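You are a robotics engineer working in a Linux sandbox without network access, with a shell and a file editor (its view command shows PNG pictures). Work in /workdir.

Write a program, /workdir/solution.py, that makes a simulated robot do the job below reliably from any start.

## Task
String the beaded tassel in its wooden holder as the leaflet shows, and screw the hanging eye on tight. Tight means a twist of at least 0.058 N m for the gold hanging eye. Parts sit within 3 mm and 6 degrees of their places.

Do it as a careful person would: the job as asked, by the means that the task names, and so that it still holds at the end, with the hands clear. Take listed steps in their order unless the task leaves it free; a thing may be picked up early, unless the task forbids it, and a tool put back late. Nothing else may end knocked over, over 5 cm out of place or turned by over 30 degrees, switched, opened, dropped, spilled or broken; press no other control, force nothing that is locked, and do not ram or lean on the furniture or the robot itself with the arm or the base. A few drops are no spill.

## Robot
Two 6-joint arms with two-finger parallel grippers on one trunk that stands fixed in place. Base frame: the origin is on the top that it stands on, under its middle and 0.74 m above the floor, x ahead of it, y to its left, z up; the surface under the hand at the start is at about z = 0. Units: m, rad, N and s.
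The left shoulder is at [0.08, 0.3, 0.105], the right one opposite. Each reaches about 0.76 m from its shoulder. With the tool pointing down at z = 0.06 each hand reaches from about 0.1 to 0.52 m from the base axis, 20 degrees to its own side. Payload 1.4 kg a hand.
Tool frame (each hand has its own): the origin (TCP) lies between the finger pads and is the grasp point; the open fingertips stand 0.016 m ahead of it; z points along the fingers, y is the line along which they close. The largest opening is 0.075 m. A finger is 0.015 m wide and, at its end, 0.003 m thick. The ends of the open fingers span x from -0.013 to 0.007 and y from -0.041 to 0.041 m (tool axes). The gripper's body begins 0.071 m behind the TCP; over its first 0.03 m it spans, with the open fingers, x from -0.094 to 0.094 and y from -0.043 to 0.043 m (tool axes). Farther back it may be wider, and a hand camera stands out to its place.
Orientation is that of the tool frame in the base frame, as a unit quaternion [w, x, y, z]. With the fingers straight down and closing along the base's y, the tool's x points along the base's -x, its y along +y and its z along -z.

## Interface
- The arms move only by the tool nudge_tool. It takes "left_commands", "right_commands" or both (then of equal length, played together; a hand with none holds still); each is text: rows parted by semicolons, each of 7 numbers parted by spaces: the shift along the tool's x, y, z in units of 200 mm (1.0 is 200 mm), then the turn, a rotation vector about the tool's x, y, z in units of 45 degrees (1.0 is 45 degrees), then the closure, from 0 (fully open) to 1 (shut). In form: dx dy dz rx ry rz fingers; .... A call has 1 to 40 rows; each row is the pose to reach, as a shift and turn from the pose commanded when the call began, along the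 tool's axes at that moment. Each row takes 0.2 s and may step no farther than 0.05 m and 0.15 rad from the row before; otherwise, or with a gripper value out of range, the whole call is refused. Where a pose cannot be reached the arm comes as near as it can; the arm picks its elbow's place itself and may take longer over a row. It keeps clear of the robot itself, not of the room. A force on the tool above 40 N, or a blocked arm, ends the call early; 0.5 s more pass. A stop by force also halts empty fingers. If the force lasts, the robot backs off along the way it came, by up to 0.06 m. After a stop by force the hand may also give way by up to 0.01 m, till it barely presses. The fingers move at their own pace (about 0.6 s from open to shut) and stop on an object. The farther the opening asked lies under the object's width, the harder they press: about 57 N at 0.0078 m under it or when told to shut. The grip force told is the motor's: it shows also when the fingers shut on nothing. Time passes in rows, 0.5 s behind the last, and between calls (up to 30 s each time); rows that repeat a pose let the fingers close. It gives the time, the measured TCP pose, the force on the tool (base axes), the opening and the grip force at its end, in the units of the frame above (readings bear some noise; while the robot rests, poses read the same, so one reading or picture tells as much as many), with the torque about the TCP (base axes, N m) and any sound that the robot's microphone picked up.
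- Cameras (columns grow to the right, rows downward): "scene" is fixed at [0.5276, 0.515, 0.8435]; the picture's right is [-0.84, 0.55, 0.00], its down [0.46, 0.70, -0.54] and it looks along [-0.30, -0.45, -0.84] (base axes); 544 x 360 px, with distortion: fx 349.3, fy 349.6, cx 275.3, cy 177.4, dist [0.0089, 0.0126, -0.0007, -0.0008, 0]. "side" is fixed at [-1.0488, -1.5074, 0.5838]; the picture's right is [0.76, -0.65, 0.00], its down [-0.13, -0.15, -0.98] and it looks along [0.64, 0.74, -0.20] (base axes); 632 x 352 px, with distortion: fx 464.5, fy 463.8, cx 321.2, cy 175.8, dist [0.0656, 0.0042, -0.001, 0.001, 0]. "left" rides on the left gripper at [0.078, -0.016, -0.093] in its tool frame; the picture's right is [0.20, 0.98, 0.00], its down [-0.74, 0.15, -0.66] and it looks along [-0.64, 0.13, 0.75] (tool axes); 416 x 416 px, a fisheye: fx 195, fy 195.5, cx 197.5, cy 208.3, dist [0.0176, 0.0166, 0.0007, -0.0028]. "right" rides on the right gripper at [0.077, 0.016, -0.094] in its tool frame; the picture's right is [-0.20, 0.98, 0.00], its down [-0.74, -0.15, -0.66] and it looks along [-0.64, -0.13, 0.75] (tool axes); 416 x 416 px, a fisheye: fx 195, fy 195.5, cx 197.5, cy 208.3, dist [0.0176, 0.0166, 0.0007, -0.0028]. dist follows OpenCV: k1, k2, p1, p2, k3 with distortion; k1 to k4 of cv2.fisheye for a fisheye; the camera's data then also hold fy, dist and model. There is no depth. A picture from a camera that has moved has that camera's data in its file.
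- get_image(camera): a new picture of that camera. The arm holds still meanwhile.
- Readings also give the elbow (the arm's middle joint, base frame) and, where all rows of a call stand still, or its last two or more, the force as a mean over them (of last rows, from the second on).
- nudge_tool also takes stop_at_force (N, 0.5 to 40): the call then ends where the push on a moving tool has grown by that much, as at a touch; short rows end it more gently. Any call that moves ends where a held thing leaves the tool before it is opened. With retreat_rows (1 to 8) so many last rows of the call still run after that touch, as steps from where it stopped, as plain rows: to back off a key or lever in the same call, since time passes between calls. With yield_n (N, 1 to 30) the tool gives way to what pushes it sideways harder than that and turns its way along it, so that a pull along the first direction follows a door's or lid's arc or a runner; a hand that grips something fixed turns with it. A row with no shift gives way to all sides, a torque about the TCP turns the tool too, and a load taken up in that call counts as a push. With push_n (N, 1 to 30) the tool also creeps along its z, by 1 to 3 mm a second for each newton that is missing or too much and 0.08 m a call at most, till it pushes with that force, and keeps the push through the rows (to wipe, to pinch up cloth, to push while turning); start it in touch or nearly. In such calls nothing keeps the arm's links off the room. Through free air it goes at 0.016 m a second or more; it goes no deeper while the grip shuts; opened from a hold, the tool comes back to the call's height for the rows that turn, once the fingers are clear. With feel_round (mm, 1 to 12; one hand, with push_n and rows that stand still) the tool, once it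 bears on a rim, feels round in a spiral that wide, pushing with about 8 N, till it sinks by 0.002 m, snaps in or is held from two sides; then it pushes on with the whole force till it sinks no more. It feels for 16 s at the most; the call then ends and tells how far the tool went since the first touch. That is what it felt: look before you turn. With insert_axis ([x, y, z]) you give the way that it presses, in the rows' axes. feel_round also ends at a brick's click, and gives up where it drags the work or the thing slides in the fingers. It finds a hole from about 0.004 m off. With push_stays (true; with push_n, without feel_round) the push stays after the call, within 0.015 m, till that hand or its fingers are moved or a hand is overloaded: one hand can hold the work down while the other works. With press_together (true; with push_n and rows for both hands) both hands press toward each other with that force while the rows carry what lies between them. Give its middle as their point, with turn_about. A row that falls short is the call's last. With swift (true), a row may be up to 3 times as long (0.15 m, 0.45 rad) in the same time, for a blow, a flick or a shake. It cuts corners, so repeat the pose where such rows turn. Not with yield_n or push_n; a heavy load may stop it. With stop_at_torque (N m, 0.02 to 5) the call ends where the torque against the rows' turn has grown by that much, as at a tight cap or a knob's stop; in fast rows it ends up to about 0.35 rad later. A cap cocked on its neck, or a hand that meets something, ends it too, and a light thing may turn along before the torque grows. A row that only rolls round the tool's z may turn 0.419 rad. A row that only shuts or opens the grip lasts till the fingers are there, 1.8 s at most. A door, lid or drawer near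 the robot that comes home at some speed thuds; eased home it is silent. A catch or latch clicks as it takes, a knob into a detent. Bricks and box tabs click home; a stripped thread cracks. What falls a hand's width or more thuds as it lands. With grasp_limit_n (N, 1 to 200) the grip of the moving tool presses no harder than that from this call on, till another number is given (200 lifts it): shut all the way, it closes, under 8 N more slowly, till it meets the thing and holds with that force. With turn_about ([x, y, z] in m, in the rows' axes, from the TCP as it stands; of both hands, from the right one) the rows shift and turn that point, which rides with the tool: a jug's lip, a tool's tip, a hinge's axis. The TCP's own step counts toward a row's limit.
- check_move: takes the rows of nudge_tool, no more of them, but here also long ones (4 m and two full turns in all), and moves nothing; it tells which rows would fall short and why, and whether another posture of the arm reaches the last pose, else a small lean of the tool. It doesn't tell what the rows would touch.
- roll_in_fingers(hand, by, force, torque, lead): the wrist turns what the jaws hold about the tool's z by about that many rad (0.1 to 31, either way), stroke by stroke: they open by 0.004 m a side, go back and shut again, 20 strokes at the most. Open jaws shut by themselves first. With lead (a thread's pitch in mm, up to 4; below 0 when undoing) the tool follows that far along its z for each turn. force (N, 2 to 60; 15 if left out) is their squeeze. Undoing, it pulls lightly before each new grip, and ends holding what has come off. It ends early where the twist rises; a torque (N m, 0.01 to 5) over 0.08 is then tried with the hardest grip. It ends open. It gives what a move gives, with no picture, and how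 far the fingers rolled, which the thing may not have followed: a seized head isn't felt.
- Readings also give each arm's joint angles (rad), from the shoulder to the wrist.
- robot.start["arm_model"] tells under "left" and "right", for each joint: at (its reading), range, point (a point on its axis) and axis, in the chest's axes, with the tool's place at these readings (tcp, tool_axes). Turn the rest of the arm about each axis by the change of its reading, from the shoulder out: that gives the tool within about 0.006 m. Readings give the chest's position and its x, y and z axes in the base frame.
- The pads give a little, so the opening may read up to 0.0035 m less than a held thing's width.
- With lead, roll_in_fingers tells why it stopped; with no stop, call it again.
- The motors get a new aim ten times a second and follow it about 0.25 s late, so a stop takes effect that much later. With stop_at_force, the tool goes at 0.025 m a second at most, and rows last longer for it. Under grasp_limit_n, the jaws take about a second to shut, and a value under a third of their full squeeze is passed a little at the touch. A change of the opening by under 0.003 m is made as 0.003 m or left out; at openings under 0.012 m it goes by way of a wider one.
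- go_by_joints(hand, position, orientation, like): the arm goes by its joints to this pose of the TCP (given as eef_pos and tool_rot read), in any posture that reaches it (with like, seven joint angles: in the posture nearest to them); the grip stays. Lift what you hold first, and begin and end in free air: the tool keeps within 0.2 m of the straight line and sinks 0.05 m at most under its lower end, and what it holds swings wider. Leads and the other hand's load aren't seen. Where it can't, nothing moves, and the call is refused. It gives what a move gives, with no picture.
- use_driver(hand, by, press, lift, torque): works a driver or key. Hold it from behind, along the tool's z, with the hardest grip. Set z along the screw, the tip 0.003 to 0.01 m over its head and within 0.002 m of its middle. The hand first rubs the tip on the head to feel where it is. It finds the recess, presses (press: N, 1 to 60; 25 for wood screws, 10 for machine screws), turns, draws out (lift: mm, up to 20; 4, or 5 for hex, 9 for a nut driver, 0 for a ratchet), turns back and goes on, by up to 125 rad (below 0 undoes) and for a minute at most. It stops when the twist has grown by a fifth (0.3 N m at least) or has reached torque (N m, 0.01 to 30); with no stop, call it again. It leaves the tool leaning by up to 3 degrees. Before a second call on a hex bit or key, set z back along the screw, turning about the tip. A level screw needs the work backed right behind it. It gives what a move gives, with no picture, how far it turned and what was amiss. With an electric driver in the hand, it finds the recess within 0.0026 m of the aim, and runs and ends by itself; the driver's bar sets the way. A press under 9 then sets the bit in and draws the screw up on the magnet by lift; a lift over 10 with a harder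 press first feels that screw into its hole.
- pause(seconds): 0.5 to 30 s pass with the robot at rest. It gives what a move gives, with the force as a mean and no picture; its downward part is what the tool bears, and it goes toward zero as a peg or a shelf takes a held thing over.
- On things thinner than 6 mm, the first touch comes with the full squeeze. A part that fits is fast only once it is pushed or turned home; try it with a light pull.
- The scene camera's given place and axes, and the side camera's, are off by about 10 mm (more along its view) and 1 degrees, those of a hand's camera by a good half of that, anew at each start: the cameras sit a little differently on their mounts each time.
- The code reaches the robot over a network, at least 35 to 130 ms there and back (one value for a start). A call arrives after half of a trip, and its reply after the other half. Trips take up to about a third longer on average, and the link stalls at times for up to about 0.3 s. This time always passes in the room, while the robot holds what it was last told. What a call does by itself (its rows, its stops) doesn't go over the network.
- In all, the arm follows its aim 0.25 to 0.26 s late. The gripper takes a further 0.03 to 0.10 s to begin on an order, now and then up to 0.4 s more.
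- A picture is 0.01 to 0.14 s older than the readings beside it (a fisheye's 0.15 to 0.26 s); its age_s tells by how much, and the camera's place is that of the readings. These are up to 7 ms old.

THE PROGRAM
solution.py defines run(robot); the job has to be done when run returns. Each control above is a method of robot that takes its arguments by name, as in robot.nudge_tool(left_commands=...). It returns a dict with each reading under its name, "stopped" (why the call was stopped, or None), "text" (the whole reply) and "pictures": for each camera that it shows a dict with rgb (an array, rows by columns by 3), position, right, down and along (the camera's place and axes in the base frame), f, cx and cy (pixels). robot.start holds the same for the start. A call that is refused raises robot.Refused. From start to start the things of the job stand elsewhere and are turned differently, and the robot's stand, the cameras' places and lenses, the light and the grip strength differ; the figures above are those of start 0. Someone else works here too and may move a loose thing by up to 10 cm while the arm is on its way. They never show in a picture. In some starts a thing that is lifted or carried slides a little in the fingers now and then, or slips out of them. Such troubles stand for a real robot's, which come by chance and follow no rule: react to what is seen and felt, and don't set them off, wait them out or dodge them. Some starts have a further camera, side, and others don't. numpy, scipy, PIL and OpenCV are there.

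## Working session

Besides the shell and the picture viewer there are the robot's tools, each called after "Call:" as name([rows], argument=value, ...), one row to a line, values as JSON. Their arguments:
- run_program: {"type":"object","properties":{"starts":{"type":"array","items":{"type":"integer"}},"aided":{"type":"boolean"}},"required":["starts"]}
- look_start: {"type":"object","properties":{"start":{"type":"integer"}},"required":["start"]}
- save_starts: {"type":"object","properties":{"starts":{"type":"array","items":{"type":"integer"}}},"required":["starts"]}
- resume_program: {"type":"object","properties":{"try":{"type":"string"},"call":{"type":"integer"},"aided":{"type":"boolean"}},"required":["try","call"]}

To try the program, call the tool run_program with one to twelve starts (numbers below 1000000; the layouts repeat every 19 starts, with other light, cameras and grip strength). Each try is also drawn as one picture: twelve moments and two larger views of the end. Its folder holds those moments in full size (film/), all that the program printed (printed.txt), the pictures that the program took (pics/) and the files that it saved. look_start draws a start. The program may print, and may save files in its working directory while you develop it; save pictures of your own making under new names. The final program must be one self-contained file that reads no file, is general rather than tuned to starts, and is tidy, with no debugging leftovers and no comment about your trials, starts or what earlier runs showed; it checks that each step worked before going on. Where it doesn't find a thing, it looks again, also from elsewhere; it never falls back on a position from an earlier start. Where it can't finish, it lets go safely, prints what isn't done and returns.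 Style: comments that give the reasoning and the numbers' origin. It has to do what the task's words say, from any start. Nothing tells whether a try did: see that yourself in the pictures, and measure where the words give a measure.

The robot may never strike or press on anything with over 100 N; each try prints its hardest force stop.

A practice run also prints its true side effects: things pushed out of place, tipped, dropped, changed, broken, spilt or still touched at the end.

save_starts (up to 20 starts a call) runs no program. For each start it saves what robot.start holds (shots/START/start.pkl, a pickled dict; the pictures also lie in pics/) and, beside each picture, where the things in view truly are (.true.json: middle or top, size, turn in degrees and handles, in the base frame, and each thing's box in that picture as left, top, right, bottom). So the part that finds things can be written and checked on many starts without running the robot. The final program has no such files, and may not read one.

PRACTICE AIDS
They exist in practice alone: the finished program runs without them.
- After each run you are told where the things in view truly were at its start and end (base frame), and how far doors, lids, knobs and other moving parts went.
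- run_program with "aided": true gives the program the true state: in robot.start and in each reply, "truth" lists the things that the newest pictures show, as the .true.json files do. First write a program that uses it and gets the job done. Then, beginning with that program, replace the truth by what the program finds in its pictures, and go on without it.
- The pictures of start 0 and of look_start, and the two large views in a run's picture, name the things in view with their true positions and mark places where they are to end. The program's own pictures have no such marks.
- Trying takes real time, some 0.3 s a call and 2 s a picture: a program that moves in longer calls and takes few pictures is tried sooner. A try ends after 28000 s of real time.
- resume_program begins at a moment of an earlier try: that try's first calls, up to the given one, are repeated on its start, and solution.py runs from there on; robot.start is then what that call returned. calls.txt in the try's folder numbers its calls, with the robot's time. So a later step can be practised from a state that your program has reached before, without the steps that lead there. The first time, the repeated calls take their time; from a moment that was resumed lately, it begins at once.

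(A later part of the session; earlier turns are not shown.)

```bash
cd /workdir/dev; cat p5_scene.py p6_plan.py
```

```text
# ---------------------------------------------------------------- what stands where

TIP_POINTS = np.array([[0, 39, 16], [0, -39, 16]]) * MM  # of the open fingers
# The ways in which a part may rest. One that lies has its axis along the base's x. So has an inverted one,
# once it is tipped up by 90 degrees about its own x.
UPRIGHT = Pose(0 * UP)
LYING = Pose(0 * UP, np.column_stack([Y, UP, X]))
INVERTED = Pose(0 * UP, np.column_stack([-Y, -X, -UP]))


def resting(pose):
    return LYING if pose.lying else UPRIGHT if pose.axes[2, 2] > 0 else INVERTED


def table_axes(heading, rest):
    return about(UP, heading) @ rest.axes


@dataclass(eq=False)
class Sighting:
    view: View
    kind: Kind
    pose: Pose  # in the camera's axes, so that it gains from every later calibration
    worth: float
    floor: float = 0.0  # the height of what the part rests on

    def on_table(self):
        """The pose where the line of sight meets the part's height: better than its apparent size tells."""
        pose, eye = self.view.camera @ self.pose, self.view.camera.at
        at = eye + (pose.at - eye) * (self.floor + self.kind.rise(pose.lying) - eye[2]) / (pose.at[2] - eye[2])
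        return Pose(at, table_axes(bearing(pose.axes[:, 2 if pose.lying else 0]), resting(pose)))


@dataclass(eq=False)
class Thing:
    kind: Kind
    pose: Pose
    gone: bool = False  # taken or moved: its old place still serves the calibration
    sightings: list = field(default_factory=list)

    @property
    def worth(self):
        return sum(sighting.worth for sighting in self.sightings)


def colour_masks(view):
    image = cv2.GaussianBlur(view.image, (0, 0), 0.7)
    light = image.mean(-1)
    warm, yellow = ((image[..., k] - image[..., k + 1]) / (3 * light + 0.15) for k in (0, 1))
    grey = (abs(warm) < 0.06) & (abs(yellow) < 0.06)
    # Each bound lies about halfway between that colour's values and the nearest other's.
    return {"gold": (yellow > 0.09) & (warm > 0) & (warm < 0.75 * yellow), "red": warm > 0.25,
            "green": (warm < -0.08) & (yellow > 0.06), "white": grey & (light > 1.25), "black": grey & (light < 0.5),
            "wood": (yellow > 0.05) & (warm > 0.8 * yellow) & (warm < 0.25), "table": grey & (abs(light - 0.9) < 0.4)}


def on_bench(at):
    return -0.05 < at[0] < 0.62 and -0.45 < at[1] < 0.62


def guesses(view, kind, centre, rest):
    """Poses from which to fit a part that rests so, with its blob at this pixel."""
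    lying = rest.lying
    at = view.on_level(centre, kind.rise(lying))
    if not on_bench(at) or length(at - view.camera.at) > 0.6:
        return []
    step = 22.5 if kind is SKIRT else 45
    yaws = np.arange(0, 360 if lying else 180 if kind in (HOLDER, EYE) else 1, step) * DEG
    offset = 0.35 * EYE_RING if kind is EYE else 0 * UP  # from the origin to the middle of the blob
    return [Pose(at - axes @ offset, axes) for axes in about(UP, yaws) @ rest.axes]


def bore_shows(view, kind, pose):
    """1 if a bead's dark bore is where this pose puts it, -1 if it is not, and 0 if neither end faces the camera."""
    facing = pose.axes[:, 2] @ unit(view.camera.at - pose.at)
    rings = pose(np.sign(facing) * kind.height * UP + np.multiply.outer([1.3 * MM, 5.5 * MM], level(HEADINGS[::4])))
    bore, face = view.sample(view.image, view.project(rings)).mean(-1)
    shade = bore.min() / np.median(face)  # under 0.6 in a bore, part of which may glint, and about 1 elsewhere
    return np.clip((0.75 - shade) / 0.1, -1, 1) * (abs(facing) > 0.45 and view.visible(rings[0]).all())


def recognise(view, masks, kind, rests, centre, area=None):
    """Try one kind of part on a blob of its colour, or without an area where the part is expected.
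    Where the picture leaves it open how the part rests, the first of the `rests` is taken."""
    fits = []
    for guess in itertools.chain(*(guesses(view, kind, centre, rest) for rest in rests)):
        body = guess(np.concatenate([piece.points for piece in kind.shape if piece.tint == kind.tint]))
        full = cv2.contourArea(cv2.convexHull(np.float32(view.project(body))))
        if area and not (0.2 if kind is WHITE else 0.35) < area / max(full, 1) < 1.6:  # white is grey in its shade
            continue
        reach, distance = float(np.clip(round(0.25 * math.sqrt(full)), 3, 12)), length(guess.at - view.camera.at)
        tilt = np.array([3, 3, 20] if guess.lying else [1.5, 1.5, 20] if kind in (HOLDER, EYE) else [1.5] * 3) * DEG
        fit = view.fit(kind.shape, guess, 0.08 * distance, tilt, (reach, (reach + 2) // 2, 2, 2))
        # By its apparent size it has to be about as far off as the table is.
        score = fit.support - 1.5 * abs(math.log(length(fit.pose.at - view.camera.at) / distance))
        if kind is EYE:  # its outline is much the same either way round, but the ring has a hole
            barrel, hole = view.sample(view.image, view.project(fit.pose([0 * UP, 1.1 * EYE_RING]))) @ TINTS["gold"]
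            score *= hole < barrel
        if fit.seen > 0.6 and score > 0.55:
            # A bead's outline is much the same however it rests, but its bore tells.
            bore = kind in BEADS and bore_shows(view, kind, fit.pose)
            fits.append((score + 0.2 * bore + 0.08 * (resting(guess) is rests[0]), score, fit, full))
    if not fits:
        return None
    _, score, fit, full = max(fits, key=lambda entry: entry[0])
    # A real part has the table round it, or the holder; its likeness on the leaflet has paper.
    ground = masks["table"] if kind in (HOLDER, SKIRT) else masks["table"] | masks["wood"]
    points, normals, tints = view.outline(kind.shape, fit.pose)
    points, normals = fit.pose(points[tints == kind.tint]), normals[tints == kind.tint]
    around = (view.project(points) + 3.5 * normals)[view.visible(points, 4 * MM)]
    if len(around) < 6 or view.sample(np.float32(ground), around).mean() < 0.4:
        return None
    worth = (score - 0.5) * 2 * fit.seen * min(1, math.sqrt(full) / 25)
    return Sighting(view, kind, view.camera.inverse() @ fit.pose, worth)


def detect(view, kinds):
    """The parts on the table in a picture. `kinds` tells of each the ways in which it may rest."""
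    masks, found = colour_masks(view), []
    for tint in sorted({kind.tint for kind in kinds}):
        _, _, stats, centres = cv2.connectedComponentsWithStats(np.uint8(masks[tint]))
        for area, centre in zip(stats[1:, cv2.CC_STAT_AREA], centres[1:]):
            if area > 20 and view.visible(view.on_level(centre[None], 10 * MM))[0]:
                tries = [recognise(view, masks, kind, kinds[kind], centre, area) for kind in kinds if kind.tint == tint]
                found += sorted(filter(None, tries), key=lambda sighting: sighting.worth)[-1:]
    return found


class Scene:
    """The map of the table. The same sightings calibrate the arms, whose readings are some degrees off."""

    def __init__(self, hands):
        self.hands, self.views, self.things, self.tips = hands, [], [], {}
        self.kinds = {kind: [LYING if kind is EYE else UPRIGHT] for kind in KINDS}  # those still on the table
        self.holder = self.leaflet = None

    def find_fingertips(self, view):
        hand = view.hand
        tool, view.blockers = view.camera @ hand.camera(hand.flaws).inverse(), view.blockers[1:]
        fit = view.fit(fingertips(hand.gap), tool, 6 * MM, 0.6 * DEG, (14, 8, 4, 2, 2))
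        view.blockers.insert(0, (fit.pose, gripper(round(hand.gap / MM))))
        if fit.support > 0.7:
            self.tips.setdefault(hand, []).append(view.camera.local(fit.pose(TIP_POINTS)))

    def tumbled(self, kind):
        """From now on a part of this kind may turn up in any way that it can rest."""
        self.kinds[kind] = [UPRIGHT, LYING] + [INVERTED] * (kind is CAP)
        if kind is EYE:  # its ring stops it from rolling only at 65 degrees
            self.kinds[kind] += [LYING @ Pose(0 * UP, about(UP, roll * DEG)) for roll in (-45, 45)]

    def note(self, view, gate=12 * MM, expected=None):
        """Enter what a picture shows, and return those things."""
        self.views.append(view)
        kinds = dict(self.kinds)
        if expected:
            kinds[expected.kind] = sorted(kinds[expected.kind], key=lambda rest: rest is not resting(expected.pose))
        things = [self.enter(sighting, gate) for sighting in detect(view, kinds)
                  if not self.leaflet or self.leaflet.distance(sighting.on_table().at) > 0]
        if expected and expected not in things:  # in the gripper's shadow its colour may not stand out
            kind = expected.kind
            sighting = recognise(view, colour_masks(view), kind, kinds[kind], view.project(expected.pose.at))
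            things += [self.enter(sighting, gate)] if sighting else []
        return things

    def enter(self, sighting, gate):
        if len(self.kinds[sighting.kind]) > 1:  # it has tumbled, and may have landed on the holder's plate
            spot = replace(sighting, floor=PLATE).on_table().at * (1, 1, 0) + PLATE / 2 * UP
            sighting.floor = PLATE * (HOLDER.shape[0].distance(self.holder.pose.local(spot)) < 0)
        pose = sighting.on_table()
        gate += 0.02 * length(sighting.pose.at)
        same = [thing for thing in self.standing(sighting.kind) if length(thing.pose.at - pose.at) < gate]
        if not same:
            same = [Thing(sighting.kind, pose)]
            self.things.append(same[0])
        same[0].sightings.append(sighting)
        return same[0]

    def regroup(self, gate):
        sightings = [sighting for thing in self.things for sighting in thing.sightings]
        self.things = []
        for sighting in sorted(sightings, key=lambda sighting: -sighting.worth):
            self.enter(sighting, gate)

    def standing(self, kind):
        """What may be parts of this kind, the surest first."""
        return sorted((thing for thing in self.things if thing.kind is kind and not thing.gone),
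                      key=lambda thing: -thing.worth)

    def cameras(self, hand, views, flaws):
        q, play = np.array([view.q for view in views]), np.array([view.play for view in views])
        tool, mount = hand.place(q - play + hand.bend(q, flaws), flaws), hand.camera(flaws)
        return tool.at + tool.axes @ mount.at, tool.axes @ mount.axes

    def calibrate(self, rounds=2):
        """Adjust both arms' flaws and the things' places till all lines of sight agree."""
        things = [thing for thing in self.things if len(thing.sightings) > 1]
        each = len(USUAL_FLAWS)
        count = 2 * each + 2 * len(things)
        for _ in range(rounds):
            knowledge, pull = np.eye(count), np.zeros(count)  # in units of FLAW_SPREAD, and of m for the places
            for number, hand in enumerate(self.hands):
                own = slice(each * number, each * (number + 1))
                pull[own] = (USUAL_FLAWS - hand.flaws) / FLAW_SPREAD
                rates, misses = self.misses(hand, things, own, count)
                weight = np.repeat(1 / (1 + (misses ** 2).sum(1) / 6), 3)
                knowledge += rates.T * weight @ rates
                pull -= rates.T * weight @ misses.ravel()
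            step = np.linalg.solve(knowledge, pull)
            for hand, change in zip(self.hands, step[:2 * each].reshape(2, -1)):
                hand.flaws = hand.flaws + change * FLAW_SPREAD
            for thing, change in zip(things, step[2 * each:].reshape(-1, 2)):
                thing.pose = thing.pose.shifted([*change, 0])
        for hand in self.hands:
            views = [view for view in self.views if view.hand is hand]
            for view, at, axes in zip(views, *self.cameras(hand, views, hand.flaws)) if views else ():
                view.camera = Pose(at, axes)

    def misses(self, hand, things, own, count):
        """By how many standard deviations one hand's sightings miss their things, and the derivatives of that."""
        pairs = [(k, sighting) for k, thing in enumerate(things) for sighting in thing.sightings
                 if sighting.view.hand is hand]
        tips = np.median(self.tips.get(hand) or [hand.mount.local(TIP_POINTS)], axis=0)
        which = np.array([k for k, _ in pairs], int)
        places = np.array([thing.pose.at for thing in things]).reshape(-1, 3)[which]
        seen = np.array([sighting.pose.at for _, sighting in pairs]).reshape(-1, 3)
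        distance, sight = length(seen)[:, None], unit(seen)
        across = np.hypot(0.5 * MM, 0.002 * distance)  # the gears' play, and 0.4 px

        def miss(flaws, shift):
            fingers = (hand.camera(flaws).local(TIP_POINTS) - tips) / (0.3 * MM)
            if not pairs:
                return fingers
            at, axes = self.cameras(hand, [sighting.view for _, sighting in pairs], flaws)
            local = apply(np.swapaxes(axes, 1, 2), places + shift - at)
            size = np.log(length(local)[:, None] / distance) / 0.08  # the apparent size tells little
            return np.vstack([(unit(local) - sight) * distance / across + sight * size, fingers])

        base = miss(hand.flaws, 0)
        rates = np.zeros(base.shape + (count,))
        rates[..., own] = np.stack([miss(hand.flaws + 1e-3 * step, 0) - base for step in np.diag(FLAW_SPREAD)], -1) / 1e-3
        for axis, step in enumerate((X, Y)):
            rates[np.arange(len(pairs)), :, count - 2 * (len(things) - which) + axis] = (miss(hand.flaws, 1e-5 * step) - base)[:-2] / 1e-5
        return rates.reshape(-1, count), base

    def find_leaflet(self):
        """Find the 0.42 m long foot of the bright card on a plan of the table, and put a wedge there."""
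        cell = 5 * MM
        plan = np.stack(np.meshgrid(np.arange(0.2, 0.9, cell), np.arange(-0.7, 0.8, cell), [0.0], indexing="ij"), -1)
        spots = plan.reshape(-1, 3)
        total, count = np.zeros(len(spots)), np.full(len(spots), 0.5)
        for view in self.views:
            clear = view.visible(spots)
            light = view.sample(view.image.min(-1), view.project(plan[:, :, 0])).ravel()
            total += clear * np.clip(light - 1, 0, 0.4)
            count += clear
        bright = np.float32(total / count).reshape(plan.shape[:2])
        best = -1.0, None
        for yaw in np.arange(-40, 41, 2) * DEG:
            behind, along, _ = np.moveaxis(np.insert(np.mgrid[-50:51, -50:51].transpose(1, 2, 0), 2, 0, -1) * cell
                                           @ about(UP, yaw), -1, 0)
            near = (abs(behind) < 0.02) & (abs(along) < 0.21)
            match = cv2.filter2D(bright, -1, np.float32(near * np.sign(behind)) / near.sum())
            if match.max() > best[0]:
                best = match.max(), Pose(spots[match.argmax()], about(UP, yaw))
        self.leaflet = Piece(best[1](block((0, 0, 190, -215, 215), (265, 70, 190, -215, 215)).points))


# ---------------------------------------------------------------- getting about

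# The scene camera's mast stands between the arms.
MAST = [(0, 0, 20, 52), (0, 0, 70, 45)] + [(-0.15 * z, 0, z, 25) for z in range(110, 600, 35)]
# The gripper as balls, for the other arm to keep away from.
GRIPPER_BALLS = ([(0, y, 6, 13) for y in (-36, -18, 0, 18, 36)]
                 + [(x, y, z, radius) for y in (-36, -12, 12, 36)
                    for x, z, radius in ((-12, -16, 20), (-10, -44, 20), (-42, -46, 20))]
                 + [(x, y, -76, 19) for x in (-81, -56, -31, -6) for y in (-30, 0, 30)]
                 + [(-44, 0, z, 34) for z in (-105, -130, -155)])
ROOM = 20 * MM  # kept free round the arms on their way: they cut corners, and the map is good to some mm only
JOINT_COST = np.array([1, 1, 1, 0.6, 0.4, 0.2])


def placed(balls, pose):
    balls = np.array(balls, float) * MM
    return np.column_stack([pose(balls[:, :3]), balls[:, 3]])


class Planner:
    def __init__(self, scene):
        self.scene = scene
        self.built = np.zeros((0, 4))  # the tassel as far as it stands
        self.random = np.random.default_rng(0)

    def add(self, balls, pose):
        self.built = np.vstack([self.built, placed(balls, pose)])

    def obstacles(self, hand, without, other):
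        balls = [placed(thing.kind.balls, thing.pose) for thing in self.scene.things
                 if not thing.gone and thing.worth > 0.6 and thing not in without]
        balls += [placed(MAST, Pose(np.zeros(3)))] + ([] if self in without else [self.built])
        balls.append(placed([(0, 0, z, 55) for z in (-75, -25)], Pose(hand.other.arm.base)))
        if other is not None:
            balls += [np.column_stack(hand.other.balls(other)), placed(GRIPPER_BALLS, hand.other.place(other))]
        return np.vstack(balls)

    def clearance(self, hand, links, gap, without=(), other=None, floor=True):
        """The room round the hand and its arm in each posture; below zero where a joint cannot go there.
        The other arm counts if its posture is given."""
        room = np.full(len(links), -1.0)
        slack = hand.slack(links) - 0.045  # friction makes the command lead by up to 0.04 rad
        fine = slack > -0.2
        if not fine.any():
            return room
        tool, (centres, radii) = hand.place(links[fine]), hand.balls(links[fine])
        balls, pieces = self.obstacles(hand, without, other), gripper(round(gap / MM))
        local = (balls[:, :3] - tool.at[:, None]) @ tool.axes
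        corners = tool.at[:, None] + np.vstack([piece.points for piece in pieces]) @ np.swapaxes(tool.axes, 1, 2)
        rooms = [piece.distance(local) - balls[:, 3] for piece in pieces]
        rooms.append((length(centres[:, :, None] - balls[:, :3]) - balls[:, 3]).min(-1) - radii)
        rooms.append(corners[:, 0 if floor else 16:, 2])  # without the floor, the fingertips may touch the table
        rooms.append((centres[..., 2] - radii)[:, :3 if not floor else None])
        # The robot itself keeps its camera some 0.1 m from the axis of the arm's foot.
        foot = centres[:, :1] - hand.arm.base
        rooms.append(np.hypot(length(foot[..., :2]), np.maximum(foot[..., 2], 0)) - 75 * MM)
        fixtures = [(UPRIGHT, self.scene.leaflet)] * (self.scene.leaflet is not None)
        if self.scene.holder not in (None, *without):  # its plate is set lower, as the fingertips may come close to it
            fixtures.append((self.scene.holder.pose.shifted(-4 * MM * UP), HOLDER.shape[0]))
        for pose, piece in fixtures:
            rooms += [piece.distance(pose.local(corners)), piece.distance(pose.local(centres)) - radii]
        rooms.append(np.where(slack < 0, 0.1 * slack, np.inf)[fine, None])  # graded, so that the way out shows
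        room[fine] = np.concatenate(rooms, axis=1).min(1)
        return room

    def route(self, hand, goal):
        """Corners of a short free way in joint space. Random postures serve as waypoints; only ways tried are checked."""
        ends = np.array([hand.links, goal])
        at_ends = np.maximum(self.clearance(hand, ends, hand.gap, other=hand.other.links), -0.03)

        def free(links):
            # Near its ends the way needs no more room than they have.
            away = length((links[:, None] - ends) * JOINT_COST)
            needed = np.minimum(ROOM, (at_ends - 1.5 * MM + 0.04 * away).min(1))
            return (self.clearance(hand, links, hand.gap, other=hand.other.links) > needed) | (away.min(1) < 0.02)

        def between(a, b):
            return np.linspace(a, b, int(length((b - a) * JOINT_COST) / 0.03) + 2)

        if not hand.accepts(goal):
            return None
        for count, spread in ((0, 0), (300, 0.25), (500, 0.45)):
            drawn = (ends[0] + np.clip(self.random.uniform(-0.3, 1.3, (count, 1)), 0, 1) * (ends[1] - ends[0])
                     + self.random.normal(0, spread, (count, 6)) * self.random.uniform(0.3, 1.3, (count, 1)))
            nodes = np.vstack([ends, drawn[free(drawn)][:120]]) if count else ends
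            cost = length((nodes[:, None] - nodes) * JOINT_COST) + 0.15  # a corner costs time, too
            checked, objections = set(), 0
            for _ in range(400):
                distance, before = dijkstra(cost, indices=1, return_predecessors=True)
                if np.isinf(distance[0]) or objections > 10:
                    break
                way = [0]
                while way[-1] != 1:
                    way.append(before[way[-1]])
                legs = list(zip(way, way[1:]))
                blocked = next((leg for leg in legs if leg not in checked
                                and not free(between(*nodes[list(leg)])).all()), None)
                checked.update(legs[:legs.index(blocked)] if blocked else legs)
                if not blocked:
                    if not hand.objection(np.vstack([between(*nodes[list(leg)]) for leg in legs])):
                        return list(nodes[way[1:]])
                    objections += 1
                    blocked = max(legs, key=lambda leg: cost[leg])
                cost[blocked] = cost[blocked[::-1]] = np.inf
        return None

    def travel(self, hand, goals, cost=(0,), tries=5):
        """Go to the cheapest of these postures that can be got to, and return its number; None if there is none."""
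        for k in np.argsort(cost)[:tries]:
            corners = self.route(hand, goals[k]) if np.isfinite(cost[k]) else None
            say('   no route', hand.name, k, cost[k]) if corners is None and np.isfinite(cost[k]) else None  #D
            if corners:
                try:
                    hand.sweep(corners)
                    return k
                except Dropped:
                    raise
                except Setback as setback:
                    print(setback)
        return None
```

```bash
cd /workdir/dev; sed -n 1,400p p7_job.py
```

```text
# ---------------------------------------------------------------- taking parts from the table

# Postures (degrees) that keep the whole hand above the skirt's rod. Between them, the two hand cameras see each
# place within reach twice, and every joint turns, which the calibration needs.
SURVEY = np.array([[-30, -15, 85, 80, 90, 50], [-10, -15, 85, 80, 105, -40], [20, -10, 85, 80, 105, -100],
                   [40, -20, 90, 80, 90, 0], [50, -20, 90, 80, 75, 50], [20, -5, 80, 80, 75, 100]]) * DEG
PARK = np.array([-10, -20, 85, 75, 90, 0]) * DEG
HOVER = 45 * MM
ROD_GRIP = np.array([-2, 0, 8]) * MM  # the middle of the pads
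GRIP = 20  # N: ample for parts of some tens of grams
FULL_GRIP = 200  # lifts the limit, so that the fingers press with their 57 N
EYE_RISE = 1.5 * MM  # of the grip above the rod's tip: the pads have the eye's barrel, and clear the bead under it
EYE_GRIP = Pose(np.array([0.5, 0, 9]) * MM, tool_axes(0.0, 65 * DEG).T)
HOLD_HEIGHT = 12 * MM  # above the skirt's origin: between the cup's rim and the bell cap
SKIRT_GRIP = Pose(np.array([-1, 0, 8]) * MM, tool_axes(math.pi, -60 * DEG).T)  # with the camera on top
# Tight is 0.058 N m, but the joints' friction alone can read as 0.1. So the eye counts as tight at one reading of
# FIRM, or after three strokes that read STIFF throughout.
FIRM, STIFF = 0.24, 0.13


@dataclass
class Grasp:
    cost: float
    hand: Hand
    place: np.ndarray
    heading: float
    lean: float
    askew: bool  # good only for carrying the part out of a tight spot

    def like(self, other):
        return (self.hand is other.hand and length(self.place - other.place) < 15 * MM
                and abs(wrap(self.heading - other.heading)) + abs(self.lean - other.lean) < 12 * DEG)


@dataclass
class Load:
    kind: Kind
    pose: Pose  # in the tool's axes
    rest: Pose  # how it would be put down
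    askew: bool  # whether it has to be
    width: float  # the gap that it leaves between the fingers
    shape: list


def grid(*axes):
    return (values.ravel() for values in np.meshgrid(*axes))


def lookouts(hands):
    """A round of the table, first from high up, then lower and closer: (hand, postures to choose from)."""
    found = collections.deque((hand, posture[None]) for hand in hands for posture in SURVEY)
    for y, x in itertools.product(np.arange(-0.4, 0.55, 0.15), (0.2, 0.32, 0.44)):
        hand, spot = hands[int(y < 0)], np.array([x, y, 0.1])
        axes = tool_axes(bearing(spot - hand.arm.base) + np.array([0, -40, 40]) * DEG, 25 * DEG)
        found.append((hand, hand.solve(Pose(spot, axes))))
    return found


def grasp_pose(kind, pose, heading, lean):
    """The tool's pose that has a part between the middles of the pads. The poses and headings may be arrays."""
    at, axes = pose.at, tool_axes(heading, lean)
    if kind is SKIRT:  # by its rod, clear of the head
        return Pose(at + 112 * MM * pose.axes[..., 2] - axes @ ROD_GRIP, axes)
    # The tips reach 7 mm under the part's middle, or nearly to the table. A pad's middle line runs 21 degrees
    # off the tool's z, from the middle of the tip.
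    under = min(7 * MM, kind.rise(pose.lying) - 0.7 * MM)
    corner = 5.4 * MM * abs(math.sin(lean))
    back = (under - corner) / math.cos(lean - 21 * DEG) * np.array([math.sin(21 * DEG), 0, math.cos(21 * DEG)])
    return Pose(at - axes @ (np.array([0.6, 0, 16]) * MM - back), axes)


def tool_poses(load, at, axes):
    """The tool's poses that bring the load to these places and axes."""
    axes = axes @ load.axes.T
    return Pose(at - axes @ load.at, axes)


def best_lean(rest):
    """A part that lies has to be turned up by 90 degrees, and the wrist turns best short of level. An inverted one
    is first stood on its rim: near the table the hand can just lean from 45 degrees to -45 for that."""
    return (20 if rest is UPRIGHT else -10 if rest is LYING else 45) * DEG


def opening(kind, askew=False):
    """9 mm to spare on either side; the eye's ring reaches 24 mm from its barrel's middle."""
    return 30 * MM if kind is SKIRT else 60 * MM if kind is EYE and askew else 2 * kind.radius + 18 * MM


def run_ahead(free):
    """For each heading, for how many steps clockwise from it the way is free."""
    return np.cumprod([np.roll(free, k) for k in range(13)], axis=0).sum(0) - 1


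def fuse(evidence):
    """The three vectors that agree best with the evidence. What disagrees with the rest counts less and less."""
    rates = np.array([np.kron(unknowns, np.eye(3)) for unknowns, _, _ in evidence])
    values = np.array([value for _, value, _ in evidence])
    weights, trust = np.linalg.inv([spread for _, _, spread in evidence]), np.ones(len(evidence))
    for _ in range(8):
        weighted = np.swapaxes(rates, 1, 2) @ weights * trust[:, None, None]
        solution = np.linalg.solve((weighted @ rates).sum(0), apply(weighted, values).sum(0))
        misses = values - rates @ solution
        trust = 1 / (1 + (misses * apply(weights, misses)).sum(1) / 6)
    return solution.reshape(3, 3)


class Stroke:
    """A hand's arc about the tassel's axis, clockwise from start to end. The arm's calibration changes by some mm
    along it, so the hand's own camera notes where the rod's tip seems to be at both ends and halfway."""

    def __init__(self, hand, start, end, tip, stack):
        self.hand, self.start, self.end, self.stack = hand, start, end, stack
        self.marks, self.tops, self.guesses = np.linspace(start, end, 3), np.tile(tip, (3, 1)), np.tile(tip, (3, 1))

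    def pose(self, yaw, rise):
        tip = np.power.outer(yaw, [2, 1, 0]) @ np.polyfit(self.marks, self.tops, 2)
        return tool_poses(EYE_GRIP, tip + rise * UP, about(UP, yaw))

    def turn(self, here, there, rise, free=True):
        yaws = np.linspace(here, there, int(abs(there - here) / (7 * DEG)) + 2)[1:]
        self.hand.drive(self.hand.solve(self.pose(yaws, rise)), free=free)

    def sight(self, mark):
        fit = self.hand.look().fit(self.stack, Pose(self.guesses[mark]), 5 * MM, 2 * DEG)
        say('   sight %d %.2f/%.2f' % (mark, fit.support, fit.seen), (fit.pose.at - self.tops[mark]) / MM, fit.pose.axes[:2, 2] / DEG) if fit.support < 0.7 or length(fit.pose.at - self.tops[mark]) > 2 * MM else 0  #D
        if fit.support > 0.5:
            self.tops[mark] = fit.pose.at

    def rehearse(self):
        """Come down round the eye, and go along the arc and back without touching anything."""
        self.sight(0)
        self.guesses = self.tops.copy()
        self.hand.move(self.pose(self.start, EYE_RISE))
        for mark, yaw in enumerate(self.marks):
            if mark:
                self.tops[mark:] = self.guesses[mark:] = self.tops[mark - 1]
                self.turn(self.marks[mark - 1], yaw, EYE_RISE)
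            self.sight(mark)
        self.guesses = self.tops.copy()
        self.turn(self.end, self.start, EYE_RISE)


class Job:
    def __init__(self, robot):
        self.robot = robot  #D
        self.hands = left, right = Hand(robot, "left"), Hand(robot, "right")
        left.other, right.other = right, left
        self.scene = Scene(self.hands)
        self.planner = Planner(self.scene)
        self.skirt = None
        self.strung, self.eye_on, self.tight = [], False, False
        self.tried = []  # grasps
        self.lookouts = lookouts(self.hands)

    def survey(self):
        for hand in self.hands:
            # Straight up first, as the skirt may stand close by. Higher up the wrist has to lean outward.
            start = hand.tool
            if start.at[2] < 0.2:
                hand.drive([hand.solve(Pose(start.at + rise * UP, about(-Y, 4 * (rise - 0.02)) @ start.axes))
                            for rise in np.arange(1, 8) * 0.02])
            hand.sweep([PARK])
        for hand in self.hands:
            for posture in SURVEY:
                hand.sweep([posture])
                view = hand.look()
                self.scene.find_fingertips(view)
                self.scene.note(view, 40 * MM)
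            hand.sweep([PARK])
        for gate in (25, 12):
            self.scene.calibrate(4)
            self.scene.regroup(gate * MM)
        self.scene.calibrate()
        self.scene.find_leaflet()
        self.scene.holder = self.find(HOLDER)

    def watch(self, hand, expected=None):
        """Take a picture and learn from it. Returns the things that it shows."""
        things = self.scene.note(hand.look(), expected=expected)
        self.scene.calibrate()
        return things

    def make_way(self, hand):
        if length(hand.links - PARK) > 0.2:
            self.planner.travel(hand, [PARK])

    def find(self, kind):
        """A part of this kind. If the map has none for sure, the cameras go on from one lookout to the next."""
        for _ in range(len(self.lookouts)):
            if any(thing.worth > 0.4 for thing in self.scene.standing(kind)):
                break
            hand, postures = self.lookouts[0]
            self.lookouts.rotate(-1)
            self.make_way(hand.other)
            hand.grip(OPEN)
            room = self.planner.clearance(hand, postures, OPEN, other=hand.other.links)
            if self.planner.travel(hand, postures, np.where(room > ROOM, -room, np.inf)) is not None:
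                self.watch(hand)
        if not self.scene.standing(kind):
            raise Setback(f"the {kind.name} is nowhere to be seen")
        return self.scene.standing(kind)[0]

    @property
    def top(self):
        """The top of the last part on the rod, above the skirt's origin."""
        return SKIRT_TOP + sum(2 * kind.height for kind in self.strung)

    def goal(self, kind):
        """Where a part's origin is when it is about to go in or on, and where it is let go."""
        if kind is SKIRT:
            seated = np.array([*self.scene.holder.pose.at[:2], SEAT + SKIRT.height])
            return seated + 60 * MM * UP, seated
        tip = self.skirt([0, 0, ROD_TIP])
        if kind is EYE:
            return tip + 19 * MM * UP, tip
        return tip + (kind.height + 13 * MM) * UP, tip - min(30 * MM, ROD_TIP - self.top - kind.height) * UP

    def deliveries(self, hand, kind, load, gap):
        """The cost of each way to turn about the tassel's axis when bringing a load there, and the postures."""
        above, below = (hand.solve(tool_poses(load, at, about(UP, HEADINGS))) for at in self.goal(kind))
        room = np.minimum(*(self.planner.clearance(hand, links, gap, (self.planner, self.scene.holder), floor=False)
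                            for links in (above, below)))
        cost = abs(above[:, 4] - math.pi / 2) + 0.5 * abs(above[:, 5]) + 4 * np.maximum(0.15 - hand.slack(above), 0)
        return np.where(room > 10 * MM, cost, np.inf), above

    def reach(self, hand, poses, gap, without=()):
        """The cost of going straight down to each of these poses at the table."""
        low, high = hand.solve(poses), hand.solve(poses.shifted(HOVER * UP))
        room = np.minimum(*(self.planner.clearance(hand, links, gap, without, floor=False) for links in (low, high)))
        cost = (0.5 * abs(low[:, 4] - math.pi / 2) + 0.3 * abs(low[:, 5]) + 100 * np.maximum(15 * MM - room, 0)
                + 4 * np.maximum(0.2 - np.minimum(hand.slack(low), hand.slack(high)), 0))
        return np.where(room > 4 * MM, cost, np.inf)

    def onward(self, hand, kind, lean, rest):
        """The cost of delivering a part that was taken with this lean; 10 if that cannot be done."""
        pose = rest.shifted(kind.rise(rest.lying) * UP)
        load = grasp_pose(kind, pose, 0.0, lean).inverse() @ pose
        return min(self.deliveries(hand, kind, load, opening(kind))[0].min(), 10)

    def grasps(self, thing):
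        """Ways to take a part, the best first. From a cost of 10 on, it has to be put down and taken anew."""
        found, kind, rest = [], thing.kind, resting(thing.pose)
        choices = [(HEADINGS, False)]
        if rest is LYING:
            along = bearing(thing.pose.axes[:, 2]) + np.array([0, math.pi])
            choices = [(along, False)] + [(HEADINGS, True)] * (kind is not SKIRT)
        for hand, lean, (headings, askew) in itertools.product(self.hands, np.arange(-40, 51, 5) * DEG, choices):
            askew |= rest is INVERTED and not math.isclose(lean, best_lean(rest))
            cost = self.reach(hand, grasp_pose(kind, thing.pose, headings, lean), opening(kind, askew), [thing])
            if np.isinf(cost).all():
                continue
            cost += 20 if askew else 10 if rest is INVERTED else self.onward(hand, kind, lean, rest)
            if rest is LYING and kind not in EITHER_WAY and not askew:
                cost[1] += 10 * (cost[1] < 10)  # its top has to point away from the camera
            # Beyond -25 or 45 degrees only the pads' corners reach down to the part's middle.
            cost += abs(lean - best_lean(rest)) + 10 * (abs(lean - 10 * DEG) > 36 * DEG)
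            found += [Grasp(cost[k], hand, thing.pose.at, headings[k], lean, askew)
                      for k in np.flatnonzero(np.isfinite(cost))]
        return sorted(found, key=lambda grasp: grasp.cost)

    def deepest(self, hand, goal):
        """The posture commanded for a grasp at worst: it leads the hand by 8 mm or so, here toward the robot."""
        body = min((spot - goal.at for spot in (0 * UP, hand.arm.base, hand.other.arm.base)), key=length) * (1, 1, 0)
        return hand.solve(goal.shifted(8 * MM * unit(body)))

    def hover(self, thing):
        """Bring a hand above a part for the best grasp not yet tried, and return that grasp."""
        tries = 0
        for grasp in self.grasps(thing):
            if tries == 8 or any(map(grasp.like, self.tried)):
                continue
            self.tried.append(grasp)
            hand, low = grasp.hand, grasp_pose(thing.kind, thing.pose, grasp.heading, grasp.lean)
            self.make_way(hand.other)
            if hand.accepts(self.deepest(hand, low)):
                say(thing.kind.name, hand.name, 'cost %.2f heading %.0f lean %.0f' % (grasp.cost, grasp.heading / DEG, grasp.lean / DEG), thing.pose.at / MM, 'lying' * thing.pose.lying, 'INVERTED' * (resting(thing.pose) is INVERTED), 'askew' * grasp.askew)  #D
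                hand.grip(opening(thing.kind, grasp.askew))
                if self.planner.travel(hand, [hand.solve(low.shifted(HOVER * UP))]) is not None:
                    return grasp
                tries += 1
        if tries < 8:
            self.tried = []  # all have had their turn
        thing.gone = thing.worth < 1  # a doubtful sighting in an awkward place is likely to be something else
        raise Setback(f"there is no way to the {thing.kind.name}")

    def pick(self, kind):
        """Take a part from the table, and return the hand that has it."""
        for _ in range(8):
            thing = self.find(kind)
            grasp = self.hover(thing)
            if thing not in self.watch(grasp.hand, thing):
                say('  not seen', thing.worth)  #D
                thing.gone = True  # someone has moved it, or it is hidden from this side
                continue
            seen = thing.sightings[-1].on_table()
            agreement = seen.axes[:, 2] @ thing.pose.axes[:, 2]
            if (abs(agreement) if kind in EITHER_WAY else agreement) < 0.8:  # it needs another grasp
                say('  examined', 'lying %.0f' % (bearing(seen.axes[:, 2]) / DEG) if seen.lying else 'upright' if seen.axes[2, 2] > 0 else 'INVERTED', seen.at / MM, thing.sightings[-1].worth, tr(self.robot, kind, seen.at))  #D
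                thing.pose = seen
            elif self.take(thing, seen, grasp):
                return grasp.hand
        raise Setback(f"the {kind.name} could not be taken")

    def take(self, thing, seen, grasp):
        """Go down round a part where it was last seen, close the fingers and lift it. Returns whether they have it."""
        kind, hand, heading, gap = thing.kind, grasp.hand, grasp.heading, opening(thing.kind, grasp.askew)
        if seen.lying and not grasp.askew:
            heading += wrap(2 * (bearing(seen.axes[:, 2]) - heading)) / 2
        if kind in EITHER_WAY and not grasp.askew or not seen.lying:
            seen.axes = table_axes(heading, resting(seen))
        goal = grasp_pose(kind, seen, heading, grasp.lean)
        if (self.planner.clearance(hand, hand.solve(goal)[None], gap, [thing], floor=False)[0] < 0
                or hand.objection(np.linspace(hand.links, self.deepest(hand, goal), 5))):
            say('  crowded')  #D
            return False
        hand.move(goal.shifted(7 * MM * UP))
        hand.home_in(0 * UP, goal, 1 * MM)  # on the table the fingertips would stick
        miss = hand.move(goal, 0.003, free=False)
        if length(miss) < 7 * MM:
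            hand.grip(0, FULL_GRIP if kind is SKIRT else GRIP)  # the skirt would swing about a light pinch on its rod
        thing.gone = True
        say('  seen-map', (seen.at - thing.pose.at) / MM, 'miss', miss / MM, hand.force, 'gap', hand.gap / MM)  #D
        width = 3 * MM if kind is SKIRT else 2 * kind.radius  # the pads give by up to 3.5 mm
        if not (2 * MM < hand.gap < gap - 4 * MM if grasp.askew else abs(hand.gap - width) < min(width / 2, 3.5 * MM)):
            hand.grip(gap)
            hand.shift(HOVER * UP)
            self.scene.tumbled(kind)
            self.watch(hand)
            return False
        held = hand.tool.inverse() @ seen
        held.at[1] = 0  # the fingers push it to their middle
        inverted = resting(seen) is INVERTED
        rest = LYING if inverted and not grasp.askew else resting(seen)
        hand.load = Load(kind, held, rest, grasp.askew or inverted, hand.gap, kind.shape)
        hand.shift((60 * MM if kind is SKIRT else HOVER) * UP)
        self.check_load(hand)
        return True

    def check_load(self, hand):
        """Look how the load lies in the fingers, and follow it if it has slid down or swung about the pads."""
        view, tool, load = hand.look(), hand.tool, hand.load
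        was = tool @ load.pose
        if load.kind is EYE:  # its ring may face any way
            load.shape = max(([piece.spun(spin * DEG) for piece in EYE.shape] for spin in range(0, 180, 12)),
                             key=lambda shape: view.fit(shape, was, 3 * MM, 2 * DEG).support)
        fit = view.fit(load.shape, was, 3 * MM, 2 * DEG)
        say('   load [%d] %.2f/%.2f' % (view.n, fit.support, fit.seen), (fit.pose.at - was.at) / MM, 'gap %.1f' % ((hand.gap - load.width) / MM), tr(self.robot, load.kind, tool.at), 'expected', was.at / MM)  #D
        if load.kind is SKIRT and (fit.support < 0.7 or length(fit.pose.at - was.at) > 5 * MM):
            pads = Pose(tool(ROD_GRIP))
            poses = [pads @ Pose(np.zeros(3), about(tool.axes[:, 1], swing)) @ pads.inverse() @ was.shifted(-slide * was.axes[:, 2])
                       for slide, swing in zip(*grid(np.arange(0, 48, 8) * MM, np.arange(-18, 19, 6) * DEG))]
            fit = max((view.fit(SKIRT.shape, guess, 3 * MM, 2 * DEG, (7, 4, 2)) for guess in poses),
                      key=lambda fit: fit.support)
            say('   slid %.2f/%.2f' % (fit.support, fit.seen), (fit.pose.at - was.at) / MM, fit.pose.axes[:2, 2] / DEG)  #D
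            if fit.support > 0.6:
                load.pose = tool.inverse() @ fit.pose

    def put_down(self, hand):
        """Put the load down where, and turned so that, a hand can take it anew and deliver it."""
        kind, rest = hand.load.kind, hand.load.rest
        gap = opening(kind, hand.load.askew)
        x, y, heading = grid(np.arange(0.2, 0.41, 0.04), np.arange(-0.3, 0.35, 0.04), HEADINGS[::2])
        at, axes = np.column_stack([x, y, np.full(len(x), kind.rise(rest.lying))]), table_axes(heading, rest)
        puts = tool_poses(hand.load.pose, at, axes)
        cost = self.reach(hand, puts, gap) + length(at - hand.tool.at)
        fine = np.isfinite(cost)
        if fine.any():
            places = Pose(at[fine], axes[fine])
            cost[fine] += np.min([self.reach(taker, grasp_pose(kind, places, heading[fine], lean), opening(kind))
                                  + self.onward(taker, kind, lean, rest) for taker in self.hands
                                  for lean in best_lean(rest) + np.array([0, 10]) * DEG], axis=0)
        self.make_way(hand.other)
        k = self.planner.travel(hand, hand.solve(puts.shifted(HOVER * UP)), cost)
        if k is None:
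            raise Setback(f"there is no place to put the {kind.name} down")
        say('  relay', at[k], heading[k] / DEG, cost[k])  #D
        put = Pose(puts.at[k], puts.axes[k])
        hand.move(put.shifted(8 * MM * UP))
        hand.move(put.shifted(-1 * MM * UP), 0.003, free=False)
        hook2(self, hand, 'down') if kind is CAP else 0  #D
        hand.grip(gap)
        thing = Thing(kind, Pose(at[k], axes[k]))
        self.scene.things.append(thing)
        hand.move(put.shifted(HOVER * UP))
        self.watch(hand, thing)
        hook2(self, hand, 'left') if kind is CAP else 0  #D

    def fetch(self, kind):
        """Bring a part above its place, by way of the table if it needs another hand or grip. Returns the hand."""
        for _ in range(4):
            hand = next((hand for hand in self.hands if hand.load), None) or self.pick(kind)
            cost, above = self.deliveries(hand, kind, hand.load.pose, hand.gap)
            self.make_way(hand.other)
            if not hand.load.askew and self.planner.travel(hand, above, cost) is not None:
                self.check_load(hand)
                return hand
            self.put_down(hand)
        raise Setback(f"no hand can bring the {kind.name} to the holder")

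    # ------------------------------------------------------------ stringing
```

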